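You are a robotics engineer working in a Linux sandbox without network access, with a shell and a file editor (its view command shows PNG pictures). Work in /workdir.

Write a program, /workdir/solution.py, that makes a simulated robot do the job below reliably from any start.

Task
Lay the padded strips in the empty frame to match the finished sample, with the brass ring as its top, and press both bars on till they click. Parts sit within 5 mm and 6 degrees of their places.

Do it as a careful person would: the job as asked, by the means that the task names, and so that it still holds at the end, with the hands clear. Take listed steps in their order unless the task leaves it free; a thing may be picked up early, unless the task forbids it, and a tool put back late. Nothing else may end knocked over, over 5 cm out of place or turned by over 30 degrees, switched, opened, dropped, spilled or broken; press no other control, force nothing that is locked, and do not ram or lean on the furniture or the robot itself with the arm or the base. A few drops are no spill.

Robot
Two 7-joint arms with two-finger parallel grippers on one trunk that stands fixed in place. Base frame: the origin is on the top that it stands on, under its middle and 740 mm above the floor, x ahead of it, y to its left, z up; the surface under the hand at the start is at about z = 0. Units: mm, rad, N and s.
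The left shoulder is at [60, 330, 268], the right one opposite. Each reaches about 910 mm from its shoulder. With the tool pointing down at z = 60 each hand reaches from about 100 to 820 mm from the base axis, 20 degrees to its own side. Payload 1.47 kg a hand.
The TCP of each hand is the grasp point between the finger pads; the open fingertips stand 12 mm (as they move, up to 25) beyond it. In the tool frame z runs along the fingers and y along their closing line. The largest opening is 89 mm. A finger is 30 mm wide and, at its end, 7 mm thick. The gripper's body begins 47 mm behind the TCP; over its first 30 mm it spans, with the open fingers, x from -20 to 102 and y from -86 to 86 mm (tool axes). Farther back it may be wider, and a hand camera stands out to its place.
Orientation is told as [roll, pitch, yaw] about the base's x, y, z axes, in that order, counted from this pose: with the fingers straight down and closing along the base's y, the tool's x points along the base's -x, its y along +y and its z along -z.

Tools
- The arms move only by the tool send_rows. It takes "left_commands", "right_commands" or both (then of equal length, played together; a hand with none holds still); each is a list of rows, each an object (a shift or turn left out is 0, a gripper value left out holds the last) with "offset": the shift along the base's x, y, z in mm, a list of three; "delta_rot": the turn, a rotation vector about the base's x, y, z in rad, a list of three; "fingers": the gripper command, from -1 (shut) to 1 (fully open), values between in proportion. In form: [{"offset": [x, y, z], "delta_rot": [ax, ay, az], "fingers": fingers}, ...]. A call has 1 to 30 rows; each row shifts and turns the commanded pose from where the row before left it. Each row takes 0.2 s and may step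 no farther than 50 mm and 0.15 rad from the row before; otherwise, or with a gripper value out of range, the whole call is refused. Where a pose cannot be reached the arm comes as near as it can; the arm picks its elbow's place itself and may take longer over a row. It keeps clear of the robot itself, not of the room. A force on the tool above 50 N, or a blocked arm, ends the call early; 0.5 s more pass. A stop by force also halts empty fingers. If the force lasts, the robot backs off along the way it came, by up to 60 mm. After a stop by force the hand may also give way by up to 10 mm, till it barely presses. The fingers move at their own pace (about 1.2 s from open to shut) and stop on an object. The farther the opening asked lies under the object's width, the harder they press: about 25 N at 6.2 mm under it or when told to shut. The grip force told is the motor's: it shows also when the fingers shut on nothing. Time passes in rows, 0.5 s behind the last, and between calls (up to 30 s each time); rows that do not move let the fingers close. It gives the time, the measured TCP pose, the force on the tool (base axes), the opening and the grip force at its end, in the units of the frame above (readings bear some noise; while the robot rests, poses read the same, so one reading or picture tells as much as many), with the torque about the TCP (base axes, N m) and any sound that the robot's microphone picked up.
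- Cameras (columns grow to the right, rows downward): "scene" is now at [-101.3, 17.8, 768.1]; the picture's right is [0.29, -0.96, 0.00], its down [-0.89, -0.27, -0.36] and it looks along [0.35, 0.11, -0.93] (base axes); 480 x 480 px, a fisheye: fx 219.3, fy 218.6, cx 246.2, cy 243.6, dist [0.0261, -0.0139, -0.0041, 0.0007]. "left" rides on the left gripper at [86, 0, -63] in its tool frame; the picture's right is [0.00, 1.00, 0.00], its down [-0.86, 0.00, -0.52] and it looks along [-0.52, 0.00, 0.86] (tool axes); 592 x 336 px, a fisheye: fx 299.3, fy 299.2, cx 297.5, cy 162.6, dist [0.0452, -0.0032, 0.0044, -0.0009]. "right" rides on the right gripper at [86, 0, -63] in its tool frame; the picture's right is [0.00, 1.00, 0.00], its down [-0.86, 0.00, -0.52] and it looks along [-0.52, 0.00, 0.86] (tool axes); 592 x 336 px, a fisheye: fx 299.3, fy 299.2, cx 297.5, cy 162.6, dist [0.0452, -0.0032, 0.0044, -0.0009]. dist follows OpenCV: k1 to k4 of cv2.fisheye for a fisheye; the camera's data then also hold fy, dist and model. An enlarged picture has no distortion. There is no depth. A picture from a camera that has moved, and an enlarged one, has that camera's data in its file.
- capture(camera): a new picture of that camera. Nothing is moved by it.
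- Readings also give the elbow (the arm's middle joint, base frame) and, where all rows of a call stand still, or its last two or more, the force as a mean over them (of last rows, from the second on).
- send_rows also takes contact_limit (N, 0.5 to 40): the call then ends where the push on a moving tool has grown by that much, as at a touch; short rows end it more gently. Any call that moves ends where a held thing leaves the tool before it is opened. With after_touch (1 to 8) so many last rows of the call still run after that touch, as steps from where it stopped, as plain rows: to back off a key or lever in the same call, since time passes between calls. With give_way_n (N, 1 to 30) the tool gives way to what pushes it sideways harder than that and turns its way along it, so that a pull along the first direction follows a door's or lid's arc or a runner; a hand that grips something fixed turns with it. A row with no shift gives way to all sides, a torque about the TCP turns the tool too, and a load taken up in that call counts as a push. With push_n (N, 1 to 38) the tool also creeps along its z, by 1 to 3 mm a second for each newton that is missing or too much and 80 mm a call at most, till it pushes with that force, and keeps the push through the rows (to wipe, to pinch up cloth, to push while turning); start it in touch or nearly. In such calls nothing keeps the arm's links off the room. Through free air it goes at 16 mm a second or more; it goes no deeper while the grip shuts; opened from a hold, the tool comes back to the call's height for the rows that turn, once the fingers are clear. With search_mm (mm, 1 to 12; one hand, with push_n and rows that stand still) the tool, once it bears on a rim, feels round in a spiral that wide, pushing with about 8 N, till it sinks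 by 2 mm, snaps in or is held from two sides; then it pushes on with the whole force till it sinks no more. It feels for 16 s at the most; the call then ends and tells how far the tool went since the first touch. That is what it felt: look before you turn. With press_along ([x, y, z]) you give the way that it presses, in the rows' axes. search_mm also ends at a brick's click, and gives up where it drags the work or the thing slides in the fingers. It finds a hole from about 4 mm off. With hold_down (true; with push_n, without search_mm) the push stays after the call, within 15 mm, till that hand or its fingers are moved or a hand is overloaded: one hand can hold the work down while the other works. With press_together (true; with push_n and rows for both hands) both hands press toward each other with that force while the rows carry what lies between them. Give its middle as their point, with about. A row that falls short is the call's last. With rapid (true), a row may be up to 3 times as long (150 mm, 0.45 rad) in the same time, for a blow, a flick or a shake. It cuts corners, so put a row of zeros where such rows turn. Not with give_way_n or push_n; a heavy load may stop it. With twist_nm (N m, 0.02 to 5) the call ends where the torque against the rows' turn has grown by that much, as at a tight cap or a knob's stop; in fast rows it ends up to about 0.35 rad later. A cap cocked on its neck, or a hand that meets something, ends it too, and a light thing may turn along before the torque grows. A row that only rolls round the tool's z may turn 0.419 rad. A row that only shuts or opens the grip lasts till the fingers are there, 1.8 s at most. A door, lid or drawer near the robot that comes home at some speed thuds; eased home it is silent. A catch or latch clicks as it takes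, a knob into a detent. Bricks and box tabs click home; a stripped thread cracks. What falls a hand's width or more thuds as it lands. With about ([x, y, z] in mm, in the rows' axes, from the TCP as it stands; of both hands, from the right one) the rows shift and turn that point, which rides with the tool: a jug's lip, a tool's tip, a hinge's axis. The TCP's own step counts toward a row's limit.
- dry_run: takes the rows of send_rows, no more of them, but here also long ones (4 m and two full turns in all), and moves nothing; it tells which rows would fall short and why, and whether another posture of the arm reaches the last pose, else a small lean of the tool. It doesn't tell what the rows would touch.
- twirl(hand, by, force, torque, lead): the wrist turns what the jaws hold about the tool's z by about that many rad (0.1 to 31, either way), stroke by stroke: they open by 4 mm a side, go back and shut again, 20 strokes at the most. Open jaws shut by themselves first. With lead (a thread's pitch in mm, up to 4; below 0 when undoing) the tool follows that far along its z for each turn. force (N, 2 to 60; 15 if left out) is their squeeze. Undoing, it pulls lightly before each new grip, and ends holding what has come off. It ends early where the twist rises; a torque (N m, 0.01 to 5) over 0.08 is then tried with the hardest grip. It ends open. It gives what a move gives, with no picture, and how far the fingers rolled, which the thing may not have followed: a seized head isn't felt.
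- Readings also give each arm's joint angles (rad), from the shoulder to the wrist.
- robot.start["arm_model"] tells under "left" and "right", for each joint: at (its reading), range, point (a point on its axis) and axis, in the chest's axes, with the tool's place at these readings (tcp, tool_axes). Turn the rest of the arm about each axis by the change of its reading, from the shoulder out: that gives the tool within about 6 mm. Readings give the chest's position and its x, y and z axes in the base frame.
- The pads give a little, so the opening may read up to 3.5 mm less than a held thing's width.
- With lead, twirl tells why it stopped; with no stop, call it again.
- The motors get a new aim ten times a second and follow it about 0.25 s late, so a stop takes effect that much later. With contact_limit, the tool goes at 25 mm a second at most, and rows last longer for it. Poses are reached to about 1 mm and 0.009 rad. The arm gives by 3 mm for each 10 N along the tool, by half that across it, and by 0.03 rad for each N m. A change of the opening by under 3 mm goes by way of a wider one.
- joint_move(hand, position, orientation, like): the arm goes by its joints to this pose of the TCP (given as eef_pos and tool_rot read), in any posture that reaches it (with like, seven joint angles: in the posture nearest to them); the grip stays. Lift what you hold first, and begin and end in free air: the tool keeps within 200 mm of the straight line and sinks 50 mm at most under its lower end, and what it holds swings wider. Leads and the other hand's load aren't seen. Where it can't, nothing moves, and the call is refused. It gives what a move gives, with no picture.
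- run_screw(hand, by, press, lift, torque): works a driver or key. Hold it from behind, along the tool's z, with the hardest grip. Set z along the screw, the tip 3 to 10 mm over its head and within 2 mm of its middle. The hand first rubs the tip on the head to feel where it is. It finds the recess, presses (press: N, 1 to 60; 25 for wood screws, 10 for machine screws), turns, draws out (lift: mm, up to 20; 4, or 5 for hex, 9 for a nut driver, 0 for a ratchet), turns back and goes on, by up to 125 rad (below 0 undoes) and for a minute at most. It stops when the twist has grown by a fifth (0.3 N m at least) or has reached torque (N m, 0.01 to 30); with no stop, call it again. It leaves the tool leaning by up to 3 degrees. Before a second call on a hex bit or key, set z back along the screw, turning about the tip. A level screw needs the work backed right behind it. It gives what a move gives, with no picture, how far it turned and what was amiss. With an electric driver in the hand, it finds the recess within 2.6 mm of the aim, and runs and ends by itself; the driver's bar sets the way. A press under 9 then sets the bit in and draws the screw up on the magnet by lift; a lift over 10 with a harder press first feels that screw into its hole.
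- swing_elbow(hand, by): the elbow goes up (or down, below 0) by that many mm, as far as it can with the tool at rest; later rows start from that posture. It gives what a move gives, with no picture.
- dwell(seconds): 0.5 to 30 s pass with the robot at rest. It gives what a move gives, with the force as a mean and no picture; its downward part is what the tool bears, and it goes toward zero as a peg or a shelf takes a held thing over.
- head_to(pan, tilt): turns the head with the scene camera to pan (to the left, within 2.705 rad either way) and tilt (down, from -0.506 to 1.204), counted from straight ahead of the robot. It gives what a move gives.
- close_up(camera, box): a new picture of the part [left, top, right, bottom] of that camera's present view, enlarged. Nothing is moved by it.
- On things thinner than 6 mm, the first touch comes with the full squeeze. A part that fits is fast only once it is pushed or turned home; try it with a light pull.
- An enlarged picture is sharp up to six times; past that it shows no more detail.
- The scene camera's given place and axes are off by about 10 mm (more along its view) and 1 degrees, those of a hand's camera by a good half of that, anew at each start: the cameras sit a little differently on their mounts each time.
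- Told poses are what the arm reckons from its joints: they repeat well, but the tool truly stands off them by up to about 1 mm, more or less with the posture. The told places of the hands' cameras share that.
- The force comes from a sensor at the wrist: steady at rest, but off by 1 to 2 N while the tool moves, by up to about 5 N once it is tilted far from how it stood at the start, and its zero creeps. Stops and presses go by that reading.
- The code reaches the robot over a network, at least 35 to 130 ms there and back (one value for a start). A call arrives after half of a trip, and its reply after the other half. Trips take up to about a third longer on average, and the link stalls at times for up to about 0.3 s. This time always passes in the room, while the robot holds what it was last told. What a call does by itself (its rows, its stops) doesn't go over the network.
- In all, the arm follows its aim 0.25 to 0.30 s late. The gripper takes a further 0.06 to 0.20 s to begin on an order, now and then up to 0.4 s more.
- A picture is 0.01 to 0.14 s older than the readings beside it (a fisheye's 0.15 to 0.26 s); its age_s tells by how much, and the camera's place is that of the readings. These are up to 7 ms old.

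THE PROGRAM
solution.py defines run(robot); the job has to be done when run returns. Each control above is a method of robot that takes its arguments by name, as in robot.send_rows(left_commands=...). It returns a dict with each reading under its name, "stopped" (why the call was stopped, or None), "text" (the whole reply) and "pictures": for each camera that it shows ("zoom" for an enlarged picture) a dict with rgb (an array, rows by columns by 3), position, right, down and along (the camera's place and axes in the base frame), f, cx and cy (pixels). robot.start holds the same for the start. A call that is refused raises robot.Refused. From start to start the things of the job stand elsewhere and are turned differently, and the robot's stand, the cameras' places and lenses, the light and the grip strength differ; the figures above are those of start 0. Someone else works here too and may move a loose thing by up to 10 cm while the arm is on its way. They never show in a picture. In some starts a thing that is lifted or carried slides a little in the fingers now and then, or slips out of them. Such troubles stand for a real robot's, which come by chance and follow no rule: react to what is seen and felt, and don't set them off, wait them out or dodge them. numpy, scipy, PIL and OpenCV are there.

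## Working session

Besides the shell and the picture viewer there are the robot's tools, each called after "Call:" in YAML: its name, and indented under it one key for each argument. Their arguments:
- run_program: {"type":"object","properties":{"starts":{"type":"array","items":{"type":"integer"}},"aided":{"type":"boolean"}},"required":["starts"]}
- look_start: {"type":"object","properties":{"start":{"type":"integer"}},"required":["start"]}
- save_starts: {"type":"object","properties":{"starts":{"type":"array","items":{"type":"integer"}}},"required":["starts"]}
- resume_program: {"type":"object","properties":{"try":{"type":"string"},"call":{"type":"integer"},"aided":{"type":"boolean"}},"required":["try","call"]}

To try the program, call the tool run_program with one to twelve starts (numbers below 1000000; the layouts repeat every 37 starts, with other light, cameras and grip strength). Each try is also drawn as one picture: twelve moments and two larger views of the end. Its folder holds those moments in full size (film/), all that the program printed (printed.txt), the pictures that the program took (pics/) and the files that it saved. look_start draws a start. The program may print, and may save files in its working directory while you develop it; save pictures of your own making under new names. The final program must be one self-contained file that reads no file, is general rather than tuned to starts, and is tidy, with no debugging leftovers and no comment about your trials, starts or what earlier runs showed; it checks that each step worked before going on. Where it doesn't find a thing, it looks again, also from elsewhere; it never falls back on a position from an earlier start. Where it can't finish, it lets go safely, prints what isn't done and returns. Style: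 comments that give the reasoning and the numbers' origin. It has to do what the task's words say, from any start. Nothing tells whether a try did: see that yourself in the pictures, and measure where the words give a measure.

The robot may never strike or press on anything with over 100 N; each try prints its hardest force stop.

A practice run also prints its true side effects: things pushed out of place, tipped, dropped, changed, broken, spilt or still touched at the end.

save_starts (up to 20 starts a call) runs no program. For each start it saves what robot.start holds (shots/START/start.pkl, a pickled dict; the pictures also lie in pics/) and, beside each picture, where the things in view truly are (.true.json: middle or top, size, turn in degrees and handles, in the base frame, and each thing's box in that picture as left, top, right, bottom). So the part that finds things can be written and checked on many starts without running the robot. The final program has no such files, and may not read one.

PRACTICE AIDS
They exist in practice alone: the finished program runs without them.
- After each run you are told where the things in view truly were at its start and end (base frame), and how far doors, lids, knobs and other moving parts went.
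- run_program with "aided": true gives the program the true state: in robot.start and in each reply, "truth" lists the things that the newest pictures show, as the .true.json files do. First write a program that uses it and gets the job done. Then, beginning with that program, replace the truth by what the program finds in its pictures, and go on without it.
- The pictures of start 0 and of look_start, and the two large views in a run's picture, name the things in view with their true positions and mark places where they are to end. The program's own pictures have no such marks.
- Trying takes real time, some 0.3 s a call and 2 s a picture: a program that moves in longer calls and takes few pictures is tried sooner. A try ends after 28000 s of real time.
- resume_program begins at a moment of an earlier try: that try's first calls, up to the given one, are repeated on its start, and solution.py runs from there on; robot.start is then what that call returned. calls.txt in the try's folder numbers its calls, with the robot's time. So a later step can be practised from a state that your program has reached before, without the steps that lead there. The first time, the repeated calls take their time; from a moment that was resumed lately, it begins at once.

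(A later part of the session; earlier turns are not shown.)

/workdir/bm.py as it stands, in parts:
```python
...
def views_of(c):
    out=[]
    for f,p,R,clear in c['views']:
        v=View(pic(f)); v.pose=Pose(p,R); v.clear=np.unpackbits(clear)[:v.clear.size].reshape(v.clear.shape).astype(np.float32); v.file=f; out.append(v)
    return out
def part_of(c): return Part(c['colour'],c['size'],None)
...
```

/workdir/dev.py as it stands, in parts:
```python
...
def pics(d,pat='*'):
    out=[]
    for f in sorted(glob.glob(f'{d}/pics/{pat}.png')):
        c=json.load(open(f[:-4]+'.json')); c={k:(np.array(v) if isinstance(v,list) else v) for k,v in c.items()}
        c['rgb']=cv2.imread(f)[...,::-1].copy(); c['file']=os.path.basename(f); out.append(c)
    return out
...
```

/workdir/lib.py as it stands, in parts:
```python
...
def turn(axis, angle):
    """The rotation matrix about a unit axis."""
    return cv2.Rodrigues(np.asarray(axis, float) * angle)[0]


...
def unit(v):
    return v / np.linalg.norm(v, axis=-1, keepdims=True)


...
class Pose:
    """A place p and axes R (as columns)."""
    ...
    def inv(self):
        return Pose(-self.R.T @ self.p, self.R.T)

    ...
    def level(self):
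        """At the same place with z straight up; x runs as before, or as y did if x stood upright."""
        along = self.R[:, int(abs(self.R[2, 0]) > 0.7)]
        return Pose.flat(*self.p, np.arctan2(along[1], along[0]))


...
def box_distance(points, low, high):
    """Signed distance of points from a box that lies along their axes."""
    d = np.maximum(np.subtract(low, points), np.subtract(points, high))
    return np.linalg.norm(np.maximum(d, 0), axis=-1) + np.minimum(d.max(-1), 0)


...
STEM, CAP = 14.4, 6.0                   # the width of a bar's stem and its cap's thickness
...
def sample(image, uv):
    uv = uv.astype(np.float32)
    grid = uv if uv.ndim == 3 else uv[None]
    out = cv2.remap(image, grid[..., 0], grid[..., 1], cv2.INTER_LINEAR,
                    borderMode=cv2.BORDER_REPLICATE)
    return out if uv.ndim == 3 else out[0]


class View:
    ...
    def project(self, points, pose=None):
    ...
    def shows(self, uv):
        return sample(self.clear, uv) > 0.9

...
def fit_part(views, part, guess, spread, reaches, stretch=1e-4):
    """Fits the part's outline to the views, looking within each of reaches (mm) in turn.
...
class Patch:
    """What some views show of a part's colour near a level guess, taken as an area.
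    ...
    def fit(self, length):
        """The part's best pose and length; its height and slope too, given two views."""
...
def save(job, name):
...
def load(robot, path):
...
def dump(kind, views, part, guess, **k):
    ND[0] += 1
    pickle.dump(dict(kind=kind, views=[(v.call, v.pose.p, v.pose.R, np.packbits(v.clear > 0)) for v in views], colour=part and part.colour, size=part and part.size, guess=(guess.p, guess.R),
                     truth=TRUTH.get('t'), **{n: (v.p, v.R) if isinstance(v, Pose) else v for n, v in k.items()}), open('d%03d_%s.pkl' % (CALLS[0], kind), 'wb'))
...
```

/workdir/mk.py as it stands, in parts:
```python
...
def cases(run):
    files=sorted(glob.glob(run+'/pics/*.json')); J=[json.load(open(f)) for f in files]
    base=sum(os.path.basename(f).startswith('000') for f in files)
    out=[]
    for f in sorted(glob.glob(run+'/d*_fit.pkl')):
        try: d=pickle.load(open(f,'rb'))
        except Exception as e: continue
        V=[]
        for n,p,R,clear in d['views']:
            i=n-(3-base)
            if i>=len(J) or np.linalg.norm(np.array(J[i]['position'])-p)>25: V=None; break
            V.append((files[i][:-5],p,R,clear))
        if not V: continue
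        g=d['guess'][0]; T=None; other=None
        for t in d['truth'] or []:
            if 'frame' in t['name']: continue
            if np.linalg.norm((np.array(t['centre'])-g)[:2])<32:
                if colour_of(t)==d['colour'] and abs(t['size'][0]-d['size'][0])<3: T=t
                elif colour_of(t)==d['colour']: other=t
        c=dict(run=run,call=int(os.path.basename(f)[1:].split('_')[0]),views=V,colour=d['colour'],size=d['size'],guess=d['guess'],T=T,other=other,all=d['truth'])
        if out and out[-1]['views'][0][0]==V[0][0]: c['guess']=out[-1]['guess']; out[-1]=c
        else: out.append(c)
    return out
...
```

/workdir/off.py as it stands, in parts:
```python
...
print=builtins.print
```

```bash
cd /workdir && cat > x5.py <<'E'
from off import *
import glob,sys
from PIL import Image
run='runs/034_start53'
tiles=[]
for f in sorted(glob.glob(run+'/d*_fit.pkl')):
    d=pickle.load(open(f,'rb')); n=int(f.split('/d')[1][:3])
    if n not in (94,207,242,272,301,338): continue
    print(n,[v[0] for v in d['views']])
    for v in d['views'][:3]:
        p=pics(run,'%03d_*'%v[0])[0]; im=p['rgb'].copy()
        cv2.putText(im,str(n),(5,20),0,0.7,(255,0,0),2); tiles.append(im)
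    tiles+= [tiles[-1]*0]*(3-len(d['views'][:3]))
W=np.vstack([np.hstack(tiles[i:i+3]) for i in range(0,len(tiles),3)])
Image.fromarray(W).resize((W.shape[1]*4//5,W.shape[0]*4//5),Image.LANCZOS).save('v/a.png')
E
python3 x5.py
```

```text
94 [28, 29, 30]Traceback (most recent call last):
  File "/workdir/x5.py", line 11, in <module>
    p=pics(run,'%03d_*'%v[0])[0]; im=p['rgb'].copy()
      ~~~~~~~~~~~~~~~~~~~~~~~^^^
IndexError: list index out of range
```

View /workdir/v/a.png

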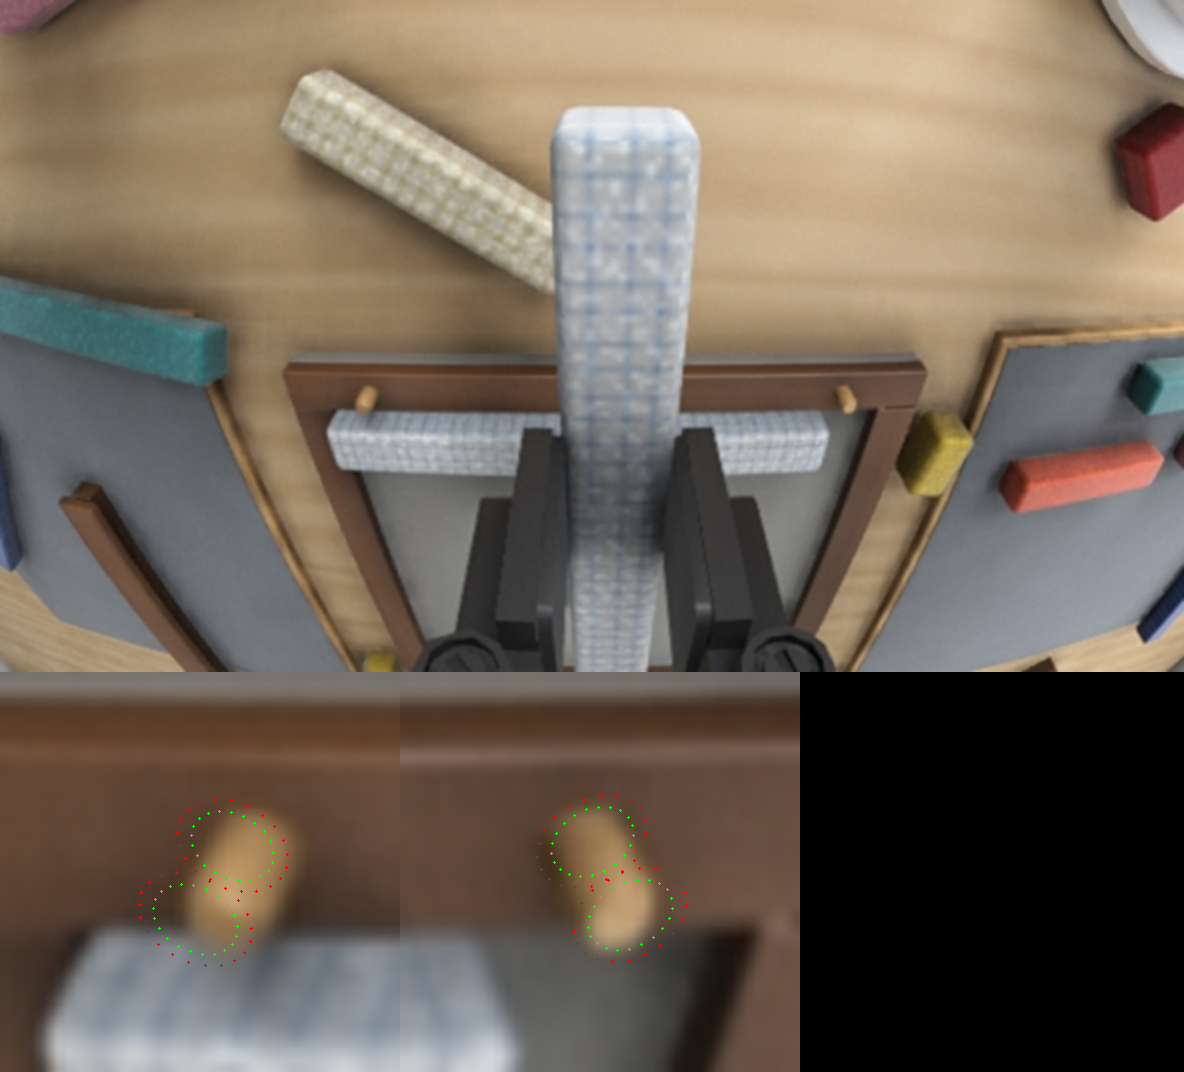

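```bash
cd /workdir && cat mk.py | head -40; sed -n 1,30p n8.py; ls runs/034_start53/pics/*.png | wc -l
```

```text
# collect the benchmark cases
from off import *
import json
def cases(run):
    files=sorted(glob.glob(run+'/pics/*.json')); J=[json.load(open(f)) for f in files]
    base=sum(os.path.basename(f).startswith('000') for f in files)
    out=[]
    for f in sorted(glob.glob(run+'/d*_fit.pkl')):
        try: d=pickle.load(open(f,'rb'))
        except Exception as e: continue
        V=[]
        for n,p,R,clear in d['views']:
            i=n-(3-base)
            if i>=len(J) or np.linalg.norm(np.array(J[i]['position'])-p)>25: V=None; break
            V.append((files[i][:-5],p,R,clear))
        if not V: continue
        g=d['guess'][0]; T=None; other=None
        for t in d['truth'] or []:
            if 'frame' in t['name']: continue
            if np.linalg.norm((np.array(t['centre'])-g)[:2])<32:
                if colour_of(t)==d['colour'] and abs(t['size'][0]-d['size'][0])<3: T=t
                elif colour_of(t)==d['colour']: other=t
        c=dict(run=run,call=int(os.path.basename(f)[1:].split('_')[0]),views=V,colour=d['colour'],size=d['size'],guess=d['guess'],T=T,other=other,all=d['truth'])
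        if out and out[-1]['views'][0][0]==V[0][0]: c['guess']=out[-1]['guess']; out[-1]=c
        else: out.append(c)
    return out
C=[]
for run in sorted(glob.glob('runs/0[123]*')):
    if os.path.exists(run+'/prep.pkl'):
        c=cases(run); C+=c
        if c: print(run[5:],len(c),sum(x['T'] is not None for x in c),end='; ')
pickle.dump(C,open('cases.pkl','wb'))
print(len(C)); print(C[-40]['T'])
import collections
print(collections.Counter((c['T']['tilt']) for c in C if c['T']))
print(collections.Counter((c['colour'],c['T'] is not None) for c in C))
from bm import *
import time,lib
lib.note=lambda *a,**k:None
def truth_err(c,pose):
    T=c['T']; d=pose.p-T['centre']; yaw=np.radians(T['yaw'])
    d=d@turn(Z,yaw)
    return d, np.degrees(wrap(2*(pose.level().yaw-yaw))/2), np.degrees(np.arccos(np.clip(pose.R[2,2],-1,1)))
def run(i):
    c=C[i]; V=views_of(c); part=part_of(c); g=Pose(*c['guess']).level(); g.p[2]=13; t0=time.time()
    part.fell=bool(c['T'] and c['T']['tilt']==180)
    one=Patch(V[:1],part,g).fit(part.size[0]); t1=time.time()
    g=one.pose.level(); g.p[2]=13
    p=Patch(V,part,g).fit(part.size[0]); t2=time.time()
    f=fit_lying(V,part,p.pose,(0,8))
    return i,[(x.pose.p,x.pose.R,x.length,x.score,min(x.ends)) for x in (one,p,f)],(t1-t0,t2-t1,time.time()-t2)
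if __name__=='__main__':
    from multiprocessing import Pool
    cv2.setNumThreads(1)
    with Pool(2) as p: R=p.map(run,range(len(C)),chunksize=4)
    pickle.dump(R,open('n8.pkl','wb'))
77
```

```bash
cd /workdir && cat bm.py | head -30; cat > x5.py <<'E'
from off import *
import glob,sys,json
from PIL import Image
src=open('mk.py').read(); exec(src[src.index('def cases'):src.index('C=[]')])
C=cases('runs/034_start53'); pickle.dump(C,open('bars.pkl','wb'))
print([(c['call'],len(c['views'])) for c in C])
tiles=[]
for c in C:
    if c['call'] not in (94,207,242,272,338): continue
    for v in c['views'][:3]:
        im=np.array(Image.open(v[0]+'.png').convert('RGB'))
        cv2.putText(im,str(c['call']),(5,20),0,0.7,(255,0,0),2); tiles.append(im)
    tiles+= [tiles[-1]*0]*(3-len(c['views'][:3]))
W=np.vstack([np.hstack(tiles[i:i+3]) for i in range(0,len(tiles),3)])
Image.fromarray(W).resize((W.shape[1]*4//5,W.shape[0]*4//5),Image.LANCZOS).save('v/a.png')
E
python3 x5.py
```

```text
# benchmark helpers
from off import *
import json,sys
C=pickle.load(open('cases.pkl','rb'))
def pic(f):
    c=json.load(open(f+'.json')); c={k:(np.array(v) if isinstance(v,list) else v) for k,v in c.items()}
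    c['rgb']=cv2.imread(f+'.png')[...,::-1].copy(); return c
def views_of(c):
    out=[]
    for f,p,R,clear in c['views']:
        v=View(pic(f)); v.pose=Pose(p,R); v.clear=np.unpackbits(clear)[:v.clear.size].reshape(v.clear.shape).astype(np.float32); v.file=f; out.append(v)
    return out
def part_of(c): return Part(c['colour'],c['size'],None)
def overlay(v,part=None,pose=None,col=(255,0,0),im=None):
    if im is None:
        im=v.rgb.copy(); im[v.clear==0]=im[v.clear==0]*0.7+(50,0,0); im=im.clip(0,255).astype(np.uint8).copy()
    if pose is not None:
        O=silhouette(part,pose.inv()(v.pose.p))[3]
        for u in v.project(pose(O)): cv2.circle(im,tuple(u.round().astype(int).tolist()),0,col,-1)
    return im
if __name__=='__main__':
    ims=[]
    for i in map(int,sys.argv[1:]):
        c=C[i]; print(i,c['run'],c['call'],c['colour'],c['size'][0],c['T'] and (c['T']['centre'],c['T']['yaw'],c['T']['tilt']),c['other'] and c['other']['size'][0])
        V=views_of(c); row=[overlay(v,part_of(c),Pose(*c['guess'])) for v in V]
        ims+=row+[row[0]*0]*(3-len(row))
    sheet(ims,3)
[(69, 2), (94, 3), (107, 2), (127, 2), (148, 2), (177, 3), (193, 3), (207, 3), (221, 3), (242, 2), (257, 2), (272, 2), (293, 2), (301, 2), (316, 2), (338, 3), (351, 2)]
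```

View /workdir/v/a.png

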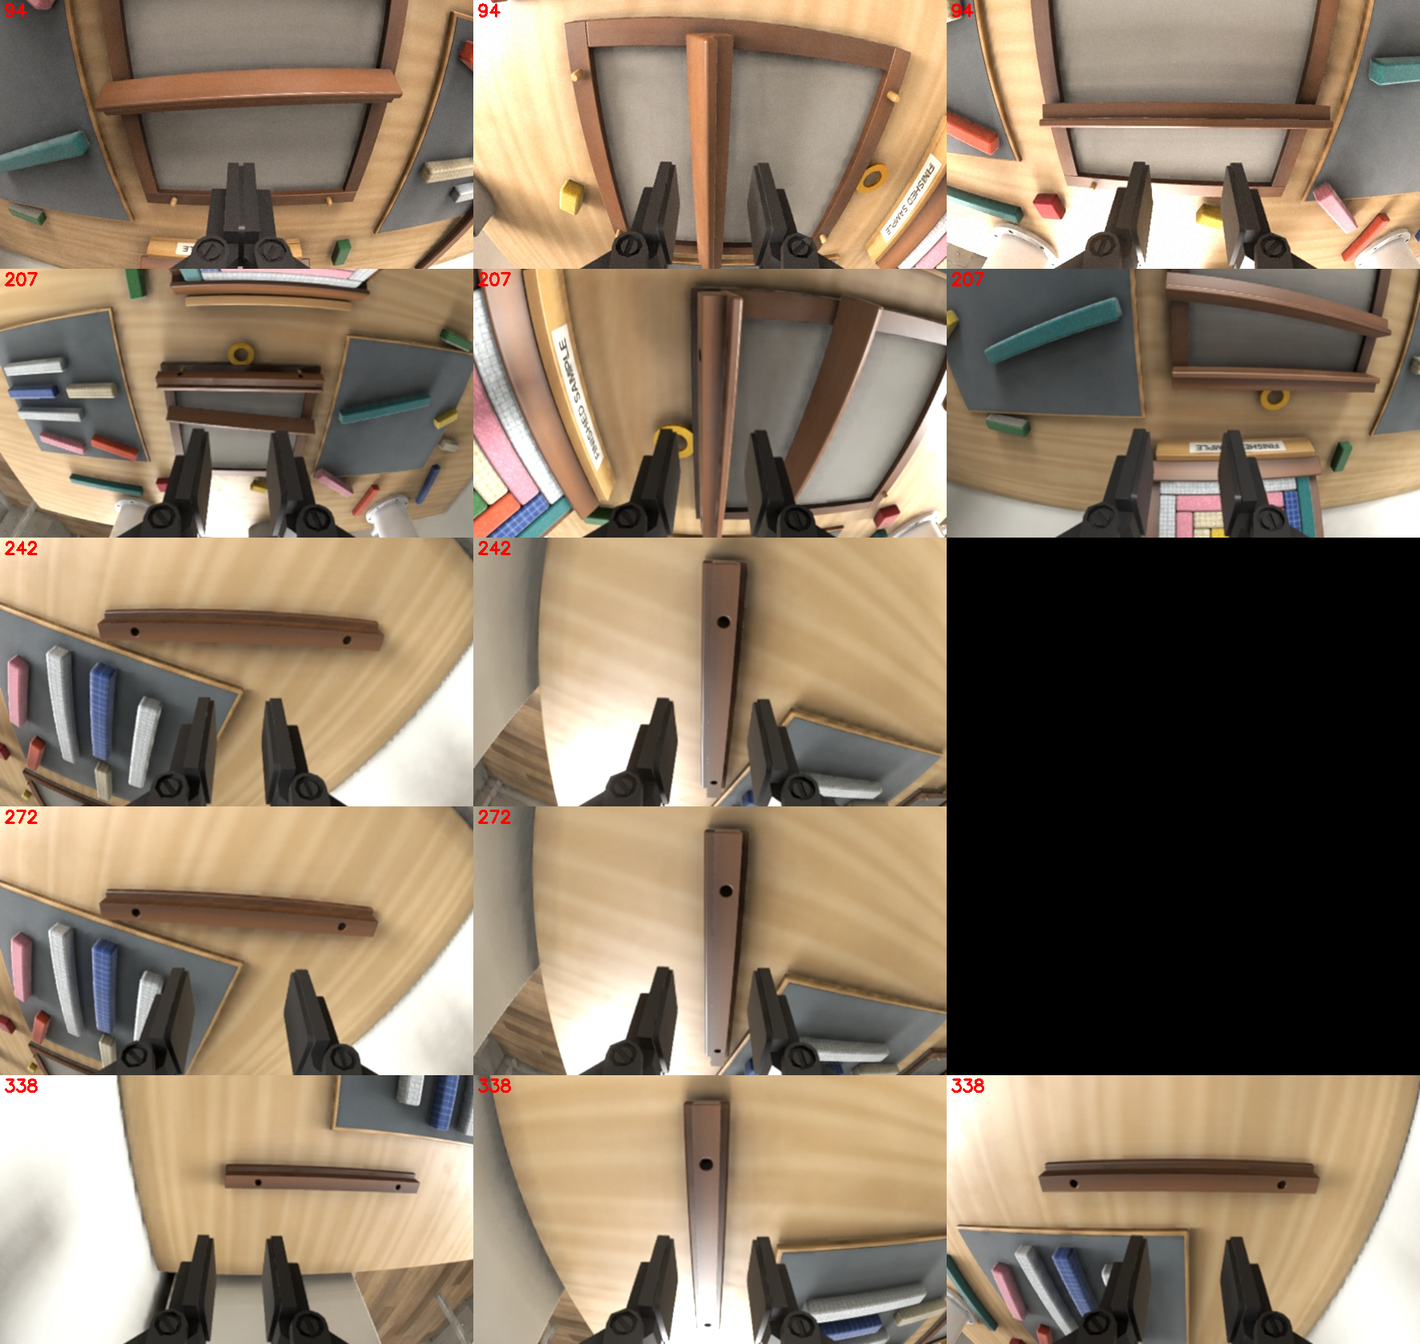

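```bash
cd /workdir && cat > x6.py <<'E'
from bm import *
import lib,time
lib.note=lambda *a,**k:None
def section(views, part, patch):
    y, z = part.half[1:]
    corners = np.array([(0, s * a, b) for s in (1, -1) for a, b in
                        ((y - 0.4, z - 0.4), (y - 0.4, part.waist + 0.4), (STEM / 2, part.waist), (STEM / 2, -z))])
    rolls = np.array([turn(X, a) for a in np.arange(0, 2 * np.pi, np.pi / 30)])
    shifts = np.array(list(itertools.product([0], np.arange(-7, 7.1, 0.5), np.arange(-9, 9.1, 0.75))))
    t, along = np.arange(-32, 32, 0.25), np.arange(-60, 61, 3)[:, None, None] * X
    score = -((shifts / (1, 5, 7)) ** 2).sum(1)[None] / 2 * W
    for view in views:
        eye = patch.inv()(view.pose.p) * (0, 1, 1)
        across = unit(np.cross(X, eye))
        uv = view.project(patch(along + t[:, None] * across))
        shown = cv2.erode(np.uint8(view.shows(uv)), np.ones((1, 9)))
        change = np.gradient(np.log(sample(view.rgb, uv) + 6), 0.25, axis=1)
        slope = np.linalg.norm((change * shown[..., None]).sum(0), axis=-1) / (shown.sum(0) + 3)
        # Only a peak of the slope is an edge.
        peak = (slope - gaussian_filter(slope, SG)).clip(0)
        edge = np.tanh(peak / SAT) - PEN
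        rays = corners[:, None] + np.arange(1, 25)[:, None] * (unit(eye) @ rolls)[:, None, None]
        seen = np.minimum(box_distance(rays, (-1, -y + .5, part.waist + .5), (1, y - .5, z - .5)),
                          box_distance(rays, (-1, -STEM / 2, -z), (1, STEM / 2, z - 1))).min(-1) > 0
        points = (corners @ rolls.transpose(0, 2, 1))[:, None] + shifts[:, None]
        at = points @ across / (1 - points @ eye / (eye @ eye))
        mid = at[:, len(shifts) // 2]
        share = seen / np.maximum((np.exp(-((mid[:, None] - mid[..., None]) / 1.5) ** 2) * seen[:, None]).sum(-1), 1)
        score = score + (np.interp(at, t, edge) * share[:, None]).sum(-1)
    i, j = np.unravel_index(score.argmax(), score.shape)
    return patch @ Pose(shifts[j], rolls[i]), score.max(1)
W,SG,SAT,PEN=1.0,6,0.03,0.35
def prep(c):
    V=views_of(c); part=part_of(c); part.is_square=True; g=Pose(*c['guess']).level(); part.is_square=False
    p=Patch(V,part,g).fit(225)
    f=fit_part(V,part,p.pose,(3,2,2.5,0.15,0.02,0.04),(3,2,1.5),0.03)
    x=f.pose.R[:,0]; yy=unit(np.cross(Z,x))
    return V,part,p,Pose(p.pose.p,np.array([x,yy,np.cross(x,yy)]).T)
if __name__=='__main__':
    B=pickle.load(open('bars.pkl','rb'))+[c for c in C if c['colour']=='brown']
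    for c in B:
        V,part,p,ax=prep(c); t0=time.time()
        pose,s=section(V,part,ax)
        r=np.arctan2(pose.R[2,1],pose.R[2,2])
        near=lambda a:s[[k%60 for k in range(round(a/np.pi*30)-1,round(a/np.pi*30)+2)]].max()
        print(c['run'][5:],c['call'],len(V),'patch z %.1f L %.0f'%(p.pose.p[2],p.length),'roll %.2f z %.1f'%(r,pose.p[2]),'best %.1f'%s.max(),'up %.1f +side %.1f -side %.1f down %.1f'%tuple(near(a) for a in(0,1.144,-1.144,np.pi)),'%.2f'%(time.time()-t0))
E
OMP_NUM_THREADS=1 python3 x6.py
```

```text
034_start53 69 2 patch z 14.9 L 227 roll -0.10 z 14.9 best 2.5 up 2.5 +side -0.0 -side 0.3 down 0.5 0.04
034_start53 94 3 patch z 15.6 L 237 roll -1.05 z 24.6 best 4.3 up 2.0 +side 2.3 -side 4.3 down 1.0 0.06
034_start53 107 2 patch z 14.7 L 228 roll 0.10 z 14.7 best 2.6 up 2.6 +side -0.9 -side -0.1 down 0.3 0.04
034_start53 127 2 patch z 10.3 L 223 roll 0.31 z 6.6 best 1.5 up 1.4 +side 0.6 -side -0.1 down 0.9 0.04
034_start53 148 2 patch z 14.2 L 230 roll -1.05 z 22.4 best 3.1 up 1.2 +side 2.0 -side 3.1 down 0.8 0.04
034_start53 177 3 patch z 22.8 L 230 roll 1.88 z 28.8 best 5.7 up 2.7 +side 2.2 -side 2.7 down 3.3 0.06
034_start53 193 3 patch z 21.7 L 230 roll 1.88 z 29.2 best 5.3 up 2.3 +side 2.8 -side 3.9 down 3.0 0.06
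034_start53 207 3 patch z 20.8 L 228 roll 1.78 z 29.1 best 6.9 up 2.1 +side 2.0 -side 2.5 down 3.3 0.06
034_start53 221 3 patch z 20.0 L 233 roll 1.78 z 27.5 best 6.4 up 1.9 +side 2.0 -side 2.2 down 2.7 0.06
034_start53 242 2 patch z 4.8 L 227 roll 0.63 z 5.5 best 2.2 up 1.7 +side 1.0 -side 1.2 down 2.1 0.04
034_start53 257 2 patch z 3.4 L 227 roll 0.31 z 4.9 best 2.6 up 2.5 +side 1.4 -side 1.0 down 1.8 0.04
034_start53 272 2 patch z 3.2 L 227 roll 0.31 z 5.4 best 3.2 up 2.6 +side 1.7 -side 1.6 down 3.0 0.04
034_start53 293 2 patch z 1.3 L 224 roll -3.04 z 9.6 best 3.9 up 2.7 +side 1.4 -side 1.5 down 3.9 0.04
034_start53 301 2 patch z -0.3 L 228 roll -3.04 z 8.0 best 4.0 up 2.5 +side 1.2 -side 1.5 down 4.0 0.04
034_start53 316 2 patch z 0.5 L 225 roll -0.63 z 6.5 best 4.2 up 2.8 +side 1.5 -side 1.4 down 4.1 0.04
034_start53 338 3 patch z 1.0 L 227 roll 3.14 z 10.0 best 5.1 up 3.9 +side 1.0 -side 2.1 down 5.1 0.06
034_start53 351 2 patch z 0.5 L 228 roll 3.14 z 8.0 best 4.5 up 2.5 +side 2.7 -side 1.1 down 4.5 0.04
023_start29 673 3 patch z 18.5 L 226 roll 0.00 z 18.5 best 3.7 up 3.7 +side 1.7 -side 0.9 down 1.9 0.06
023_start29 698 2 patch z 17.1 L 226 roll 0.00 z 17.8 best 2.5 up 2.5 +side -0.2 -side 0.6 down 0.6 0.04
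023_start4 726 2 patch z 15.3 L 224 roll 0.00 z 16.0 best 2.2 up 2.2 +side -0.3 -side 0.6 down 0.8 0.04
023_start4 748 2 patch z 10.6 L 223 roll 0.00 z 9.8 best 2.3 up 2.3 +side 0.5 -side 0.0 down 0.4 0.04
023_start4 795 2 patch z 22.6 L 229 roll 0.52 z 24.1 best 3.4 up 2.6 +side 1.4 -side 1.3 down 1.3 0.04
024_start0 682 2 patch z 11.9 L 225 roll -0.10 z 11.1 best 1.8 up 1.8 +side 0.7 -side 0.7 down 0.8 0.04
024_start0 718 3 patch z 18.5 L 229 roll -0.10 z 17.8 best 4.0 up 4.0 +side 0.9 -side 1.2 down 1.8 0.06
024_start0 739 2 patch z 11.0 L 219 roll -0.31 z 5.7 best 2.4 up 2.2 +side 0.4 -side 0.8 down 1.2 0.04
024_start0 752 2 patch z 11.4 L 223 roll -0.42 z 14.4 best 2.4 up 1.5 +side 0.7 -side 0.5 down 0.8 0.04
024_start2 760 2 patch z 18.9 L 226 roll -0.31 z 22.7 best 2.9 up 2.6 +side 0.7 -side 1.6 down 1.4 0.04
024_start2 782 2 patch z 18.4 L 226 roll 0.10 z 17.6 best 3.2 up 3.2 +side 1.0 -side 1.3 down 1.4 0.04
024_start27 578 3 patch z 10.2 L 221 roll -0.10 z 9.5 best 4.0 up 4.0 +side 0.2 -side -0.1 down 0.6 0.06
024_start27 597 2 patch z 17.1 L 212 roll -0.21 z 20.9 best 2.3 up 2.2 +side 0.3 -side 0.3 down 0.7 0.04
024_start27 620 3 patch z 24.8 L 226 roll 0.10 z 23.3 best 4.2 up 4.2 +side 2.1 -side 1.5 down 1.4 0.06
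024_start27 632 3 patch z 24.1 L 228 roll 0.00 z 24.8 best 3.5 up 3.5 +side 1.6 -side 0.5 down 0.7 0.05
024_start27 644 3 patch z 24.1 L 227 roll 0.10 z 23.3 best 3.5 up 3.5 +side 1.4 -side 0.5 down 0.9 0.05
024_start27 656 3 patch z 24.1 L 227 roll -0.31 z 21.9 best 3.7 up 3.7 +side 1.3 -side 0.7 down 1.0 0.05
024_start27 668 3 patch z 24.5 L 227 roll 0.10 z 26.0 best 3.9 up 3.9 +side 1.6 -side 0.6 down 1.2 0.05
024_start27 680 3 patch z 24.3 L 224 roll -0.31 z 22.1 best 4.2 up 3.7 +side 1.9 -side 0.9 down 0.8 0.05
024_start27 692 3 patch z 23.9 L 226 roll 0.10 z 26.1 best 3.8 up 3.8 +side 1.5 -side 0.4 down 0.9 0.05
024_start27 704 3 patch z 24.0 L 228 roll 0.00 z 24.8 best 3.8 up 3.8 +side 1.4 -side 0.5 down 1.1 0.05
024_start27 716 3 patch z 24.5 L 225 roll 0.10 z 23.0 best 3.9 up 3.9 +side 1.2 -side 1.0 down 0.8 0.05
024_start27 728 3 patch z 24.4 L 228 roll -0.31 z 22.2 best 3.9 up 3.9 +side 1.5 -side 0.6 down 0.7 0.05
024_start27 740 3 patch z 24.6 L 227 roll -0.31 z 22.3 best 3.9 up 3.8 +side 1.2 -side 0.6 down 0.9 0.05
024_start27 752 3 patch z 24.3 L 227 roll 0.10 z 25.8 best 4.0 up 4.0 +side 0.8 -side 0.2 down 0.8 0.05
024_start27 764 3 patch z 24.3 L 228 roll 0.10 z 22.8 best 3.7 up 3.7 +side 1.1 -side 0.4 down 0.8 0.05
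024_start27 776 3 patch z 24.1 L 229 roll -0.31 z 21.9 best 3.6 up 3.6 +side 1.7 -side 0.4 down 0.9 0.05
024_start27 788 3 patch z 24.4 L 225 roll 0.10 z 25.9 best 4.2 up 4.2 +side 1.2 -side 0.3 down 1.1 0.05
024_start27 800 3 patch z 24.2 L 228 roll 0.10 z 22.7 best 3.8 up 3.8 +side 1.2 -side 1.0 down 1.0 0.05
024_start27 812 3 patch z 24.5 L 228 roll -0.31 z 22.2 best 4.0 up 3.6 +side 1.4 -side 0.4 down 0.8 0.05
024_start27 824 3 patch z 24.5 L 228 roll 0.10 z 26.0 best 3.9 up 3.9 +side 1.1 -side 0.2 down 0.6 0.06
024_start27 836 3 patch z 24.5 L 229 roll 0.10 z 26.0 best 3.8 up 3.8 +side 1.0 -side 0.7 down 0.8 0.05
024_start27 848 3 patch z 24.7 L 226 roll 0.10 z 23.2 best 3.9 up 3.9 +side 1.2 -side 0.5 down 0.7 0.06
024_start29 606 2 patch z 17.5 L 220 roll -0.10 z 17.5 best 2.4 up 2.4 +side 0.2 -side 0.1 down 0.9 0.04
024_start29 625 2 patch z 10.9 L 225 roll -0.52 z 9.4 best 2.0 up 1.9 +side 0.5 -side -0.0 down 0.9 0.04
024_start29 650 2 patch z 18.8 L 231 roll -0.10 z 16.6 best 2.9 up 2.9 +side 0.8 -side 0.7 down 1.0 0.04
028_start38 612 3 patch z 18.3 L 225 roll 0.00 z 18.3 best 3.4 up 3.4 +side 0.2 -side 1.1 down 1.6 0.06
028_start38 643 2 patch z 24.5 L 226 roll 0.52 z 23.8 best 3.2 up 2.6 +side 1.2 -side 1.5 down 1.1 0.04
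028_start41 731 2 patch z 14.9 L 224 roll 0.52 z 15.7 best 2.2 up 2.0 +side 0.9 -side 0.5 down 0.6 0.04
028_start41 752 2 patch z 10.1 L 225 roll -0.10 z 8.6 best 1.8 up 1.8 +side 0.3 -side 0.1 down 0.4 0.04
028_start41 780 2 patch z 23.6 L 227 roll 0.31 z 24.3 best 3.0 up 2.6 +side 1.2 -side 1.7 down 0.9 0.04
028_start50 628 2 patch z 23.2 L 227 roll 0.21 z 18.0 best 2.6 up 2.2 +side 1.3 -side 1.2 down 0.7 0.04
028_start50 662 3 patch z 16.9 L 233 roll 0.00 z 16.1 best 4.1 up 4.1 +side 1.1 -side 0.6 down 1.4 0.06
028_start50 685 2 patch z 10.2 L 225 roll 0.10 z 11.0 best 2.1 up 2.1 +side 1.1 -side 0.2 down 0.7 0.04
028_start51 628 2 patch z 2.0 L 197 roll 0.31 z -0.3 best 0.6 up 0.3 +side 0.2 -side 0.1 down -0.9 0.04
028_start51 650 3 patch z 19.0 L 223 roll 0.00 z 18.2 best 3.7 up 3.7 +side 1.0 -side 0.3 down 0.4 0.06
028_start51 675 3 patch z 15.6 L 231 roll -0.31 z 11.8 best 3.6 up 3.5 +side 1.6 -side 1.1 down 2.0 0.06
028_start51 698 2 patch z 9.4 L 225 roll -0.42 z 6.4 best 2.3 up 2.2 +side 0.5 -side 0.9 down 1.3 0.04
028_start57 675 2 patch z 19.2 L 225 roll 0.00 z 16.2 best 3.0 up 3.0 +side 0.9 -side 0.6 down 0.5 0.04
028_start57 721 3 patch z 18.1 L 235 roll 0.00 z 18.1 best 4.6 up 4.6 +side 0.5 -side -0.0 down 0.9 0.06
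028_start57 741 2 patch z 10.6 L 224 roll 0.10 z 12.1 best 2.4 up 2.4 +side 0.3 -side -0.2 down 0.5 0.04
```

```bash
cd /workdir; wc -l src/*.py; cat src/a_base.py; cat x6.py
```

```text
   230 src/a_base.py
   354 src/b_arm.py
   459 src/c_see.py
   280 src/d_chart.py
  1026 src/e_job.py
    12 src/f_run.py
    86 src/z_debug.py
  2447 total
"""Lays a log-cabin patchwork of padded strips in a frame and presses its two bars on.

Units are mm, rad, N and s; places are in the robot's base frame unless a name says otherwise.

The frame has about a millimetre of play, while the arm stops up to a millimetre off its aim.
So no strip is aimed straight into its slot: each is held by its top edge, lowered a little
off its place, slid against what already lies there, and only then let go.
"""
import copy
import itertools
from dataclasses import dataclass, replace

import cv2
import numpy as np
from scipy.ndimage import gaussian_filter
from scipy.optimize import linear_sum_assignment, minimize
from scipy.sparse.csgraph import dijkstra
from scipy.spatial.transform import Rotation
from scipy.stats import theilslopes

X, Y, Z = np.eye(3)
HANDS = ("left", "right")

# The tool's axes with the fingers straight down and no turn, as the task defines them.
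DOWN = np.diag([-1.0, 1.0, -1.0])


class Trouble(Exception):
    """A step didn't work; the caller looks again and tries another way."""


class Refusal(Trouble):
    """The robot refused a call, so nothing has moved."""


# A picture that shows next to nothing can also leave a fit without anything to go by.
FAILURES = (Trouble, ValueError, IndexError, cv2.error)


# ---------------------------------------------------------------------------- geometry

def turn(axis, angle):
    """The rotation matrix about a unit axis."""
    return cv2.Rodrigues(np.asarray(axis, float) * angle)[0]


def rotvec(R):
    return Rotation.from_matrix(R).as_rotvec()


def unit(v):
    return v / np.linalg.norm(v, axis=-1, keepdims=True)


def wrap(angle):
    return (angle + np.pi) % (2 * np.pi) - np.pi


class Pose:
    """A place p and axes R (as columns)."""

    def __init__(self, p=(0, 0, 0), R=None):
        self.p = np.array(p, float)
        self.R = np.eye(3) if R is None else np.array(R, float)

    @staticmethod
    def flat(x, y, z, yaw):
        return Pose((x, y, z), turn(Z, yaw))

    def __matmul__(self, other):
        return Pose(self(other.p), self.R @ other.R)

    def __call__(self, points):
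        return np.asarray(points, float) @ self.R.T + self.p

    def inv(self):
        return Pose(-self.R.T @ self.p, self.R.T)

    def shifted(self, by):
        return Pose(self.p + by, self.R)

    def nudged(self, six):
        """Shifted along and turned about its own axes."""
        return self @ Pose(six[:3], turn(six[3:], 1.0))

    @property
    def yaw(self):
        return np.arctan2(self.R[1, 0], self.R[0, 0])

    def level(self):
        """At the same place with z straight up; x runs as before, or as y did if x stood upright."""
        along = self.R[:, int(abs(self.R[2, 0]) > 0.7)]
        return Pose.flat(*self.p, np.arctan2(along[1], along[0]))


def box_points(low, high, count=2):
    """A grid through a box; with count 2, its corners."""
    return np.array(list(itertools.product(*np.linspace(low, high, count).T)))


# Directions all round, which stand for a ball's surface.
BALL = unit(box_points((-1, -1, -1), (1, 1, 1), 4))
# The same for the eighth of a ball that rounds a corner.
ROUNDING = unit(np.vstack([np.eye(3), [(1, 1, 1)], *itertools.permutations((0.87, 0.5, 0))]))


def box_distance(points, low, high):
    """Signed distance of points from a box that lies along their axes."""
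    d = np.maximum(np.subtract(low, points), np.subtract(points, high))
    return np.linalg.norm(np.maximum(d, 0), axis=-1) + np.minimum(d.max(-1), 0)


def skin(low, high, radius, count=900):
    """Points all over a rounded box, their normals, and the area that each stands for."""
    size, points, areas = high - low, [], []
    # They are crowded on and toward the ends, as only those tell the place along the box.
    shares, crowding = (4, 1, 1) / size, 0.6 * (size[0] > 60)
    for axis, side in itertools.product(range(3), (0, 1)):
        k = np.arange(int(count * shares[axis] / shares.sum() / 2))
        # Steps of the golden ratio spread any number of points evenly.
        p = np.insert(np.stack([(k + 0.5) / len(k), (k * 0.618034 + 0.3) % 1], 1), axis, side, 1)
        t, pull = np.pi * (2 * p[:, 0] - 1), crowding * (axis > 0)
        p[:, 0] += pull * np.sin(t) / (2 * np.pi)
        points.append(low + p * size)
        areas.append(size.prod() / size[axis] / len(k) * (1 + pull * np.cos(t)))
    points = np.vstack(points)
    core = np.clip(points, low + radius, high - radius)
    normals = unit(points - core)
    areas = np.concatenate(areas) * radius ** 2 / ((points - core) ** 2).sum(1)
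    return [a.astype(np.float32) for a in (core + radius * normals, normals, areas)]


def solve(residuals, x, spread, rounds=3, noise=0.5):
    """Gauss-Newton from x that heeds little what lies far out (Cauchy weights).

    Each unknown is believed to lie within its spread of zero. Errors along an edge go
    together, so all the points count only as much as 40 independent ones would.
    """
    x, spread = np.array(x, float), np.asarray(spread, float)
    for _ in range(rounds):
        r = residuals(x)
        J = np.stack([(residuals(x + step) - r) / 1e-3 for step in np.diag(spread * 1e-3)], 1)
        scale = max(noise, np.median(np.abs(r))) * 2
        w = 40 / len(r) / noise ** 2 / (1 + (r / scale) ** 2)
        x -= spread * np.linalg.solve(J.T * w @ J + np.eye(len(x)), J.T * w @ r + x / spread)
    return x


# ---------------------------------------------------------------------------- the parts

# Sizes measured on the parts; heights count from the table.
WIDE, HIGH, SQUARE = 20.0, 18.0, 32.0   # a strip's width and height; the middle patch's side
PLATE, INSET = 1.5, 2.0                 # its backing's thickness, and how far that stands back
FLOOR, RAIL, TRAY = 6.0, 14.0, 8.0      # the frame's felt, the top of its rails, a tray's top
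INNER, OUTER = 96.6, 112.4              # half the frame's width inside and outside its rails
RING = 126.0                            # from the frame's middle to the ring's
PEG_ALONG, PEG_ACROSS = 82.0, 104.5     # the four pegs, on the ring's rail and the one opposite
PEG = 8.0                               # how far they stand up from the rails
BAR = (225.0, 26.0, 18.0)               # a bar's length, its cap's width, its height
STEM, CAP = 14.4, 6.0                   # the width of a bar's stem and its cap's thickness
CLUTTER = 36.0                          # nothing loose on the table stands higher


class Part:
    """A strip or a bar. Its own x runs along it, its z toward its padded face or cap."""

    def __init__(self, colour, size, slot):
        self.colour, self.size, self.slot = colour, np.array(size, float), slot
        self.half = self.size / 2
        self.is_bar, self.is_square = colour == "brown", bool(size[0] == size[1])
        self.pose = None       # where it was last seen
        self.done = False
        self.mirages = []      # places where a closer look showed something else or nothing
        self.eyes = []         # where the hands' cameras have looked at it from
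        self.searched = 1.0    # for each place, the chance that a search there has missed it
        self.failed = []       # grasps that the arm didn't get into
        self.shoved = []       # where the fingers have gone down to push it
        self.put = []          # where it has been put down; if that is needed again, not there
        self.misfits = 0       # how often it didn't go into its place
        self.doubts = 0        # how often a look at it wasn't believed; each makes the next milder
        self.misgrips = 0      # how often in a row the fingers found another width than they should
        self.fell = False      # it may lie any way up
        self.felt = None       # the width that a grip found instead of the one expected
        self.facing = np.zeros(2)   # where its face should look, if it was tipped onto its side
        # Each is a rounded body on a plain foot: the cap on the stem, the pad on the backing.
        x, y, z = self.half
        if self.is_bar:
            self.waist, radius, foot = z - CAP, 1.5, (x - 1, STEM / 2)
        else:
            self.waist, radius, foot = PLATE - z, 3.0, (x - INSET, y - INSET)
        self.foot = box_points((-foot[0], -foot[1], -z), (*foot, self.waist))
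        core = box_points((radius - x, radius - y, self.waist + radius), self.half - radius)
        signs = box_points((-1, -1, -1), (1, 1, 1))
        self.body = (core[:, None] + radius * signs[:, None] * ROUNDING).reshape(-1, 3)
        # The turns about its length in which it can rest; a bar's side leans on cap and stem.
        side = np.pi / 2 - self.is_bar * np.arctan2(y - foot[1], 2 * z - CAP + radius / 2)
        self.rolls = [turn(X, angle) for angle in (0, side, -side, np.pi)]
        self.skin = skin(Z * PLATE * (not self.is_bar) - self.half, self.half, radius)

    def __str__(self):
        return "a bar" if self.is_bar else f"the {self.colour} piece of {self.size[0]:.0f} mm"

    def below(self, R):
        """How far its lowest point lies under its middle when its axes are R."""
        return -(np.vstack([self.body, self.foot]) @ R[2]).min()

    def resting(self, x, y, R, ground):
        """Its pose with the axes R when it rests on the ground."""
        return Pose((x, y, ground + self.below(R)), R)

    def width(self, R):
        """What the fingers span: its sides or, if those are up and down, its face and backing."""
        if np.abs(R[2]).argmax() < 2:
            return self.size[2]
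        return STEM if self.is_bar and R[2, 2] < 0 else self.size[1]

    def footprint(self):
        """A level pose where it lies, and half its extent along those axes."""
        level = self.pose.level()
        return level, np.abs(level.R.T @ self.pose.R) @ self.half


def kind(part):
    """White and cream pass into each other with the light; their lengths tell them apart."""
    return "white" if part.colour == "cream" else part.colour


def upright(pose):
    return pose.R[2, 2] > 0.75

from bm import *
import lib,time
lib.note=lambda *a,**k:None
def section(views, part, patch):
    y, z = part.half[1:]
    corners = np.array([(0, s * a, b) for s in (1, -1) for a, b in
                        ((y - 0.4, z - 0.4), (y - 0.4, part.waist + 0.4), (STEM / 2, part.waist), (STEM / 2, -z))])
    rolls = np.array([turn(X, a) for a in np.arange(0, 2 * np.pi, np.pi / 30)])
    shifts = np.array(list(itertools.product([0], np.arange(-7, 7.1, 0.5), np.arange(-9, 9.1, 0.75))))
    t, along = np.arange(-32, 32, 0.25), np.arange(-60, 61, 3)[:, None, None] * X
    score = -((shifts / (1, 5, 7)) ** 2).sum(1)[None] / 2 * W
    for view in views:
        eye = patch.inv()(view.pose.p) * (0, 1, 1)
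        across = unit(np.cross(X, eye))
        uv = view.project(patch(along + t[:, None] * across))
        shown = cv2.erode(np.uint8(view.shows(uv)), np.ones((1, 9)))
        change = np.gradient(np.log(sample(view.rgb, uv) + 6), 0.25, axis=1)
        slope = np.linalg.norm((change * shown[..., None]).sum(0), axis=-1) / (shown.sum(0) + 3)
        # Only a peak of the slope is an edge.
        peak = (slope - gaussian_filter(slope, SG)).clip(0)
        edge = np.tanh(peak / SAT) - PEN
        rays = corners[:, None] + np.arange(1, 25)[:, None] * (unit(eye) @ rolls)[:, None, None]
        seen = np.minimum(box_distance(rays, (-1, -y + .5, part.waist + .5), (1, y - .5, z - .5)),
                          box_distance(rays, (-1, -STEM / 2, -z), (1, STEM / 2, z - 1))).min(-1) > 0
        points = (corners @ rolls.transpose(0, 2, 1))[:, None] + shifts[:, None]
        at = points @ across / (1 - points @ eye / (eye @ eye))
        mid = at[:, len(shifts) // 2]
        share = seen / np.maximum((np.exp(-((mid[:, None] - mid[..., None]) / 1.5) ** 2) * seen[:, None]).sum(-1), 1)
        score = score + (np.interp(at, t, edge) * share[:, None]).sum(-1)
    i, j = np.unravel_index(score.argmax(), score.shape)
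    return patch @ Pose(shifts[j], rolls[i]), score.max(1)
W,SG,SAT,PEN=1.0,6,0.03,0.35
def prep(c):
    V=views_of(c); part=part_of(c); part.is_square=True; g=Pose(*c['guess']).level(); part.is_square=False
    p=Patch(V,part,g).fit(225)
    f=fit_part(V,part,p.pose,(3,2,2.5,0.15,0.02,0.04),(3,2,1.5),0.03)
    x=f.pose.R[:,0]; yy=unit(np.cross(Z,x))
    return V,part,p,Pose(p.pose.p,np.array([x,yy,np.cross(x,yy)]).T)
if __name__=='__main__':
    B=pickle.load(open('bars.pkl','rb'))+[c for c in C if c['colour']=='brown']
    for c in B:
        V,part,p,ax=prep(c); t0=time.time()
        pose,s=section(V,part,ax)
        r=np.arctan2(pose.R[2,1],pose.R[2,2])
        near=lambda a:s[[k%60 for k in range(round(a/np.pi*30)-1,round(a/np.pi*30)+2)]].max()
        print(c['run'][5:],c['call'],len(V),'patch z %.1f L %.0f'%(p.pose.p[2],p.length),'roll %.2f z %.1f'%(r,pose.p[2]),'best %.1f'%s.max(),'up %.1f +side %.1f -side %.1f down %.1f'%tuple(near(a) for a in(0,1.144,-1.144,np.pi)),'%.2f'%(time.time()-t0))
```

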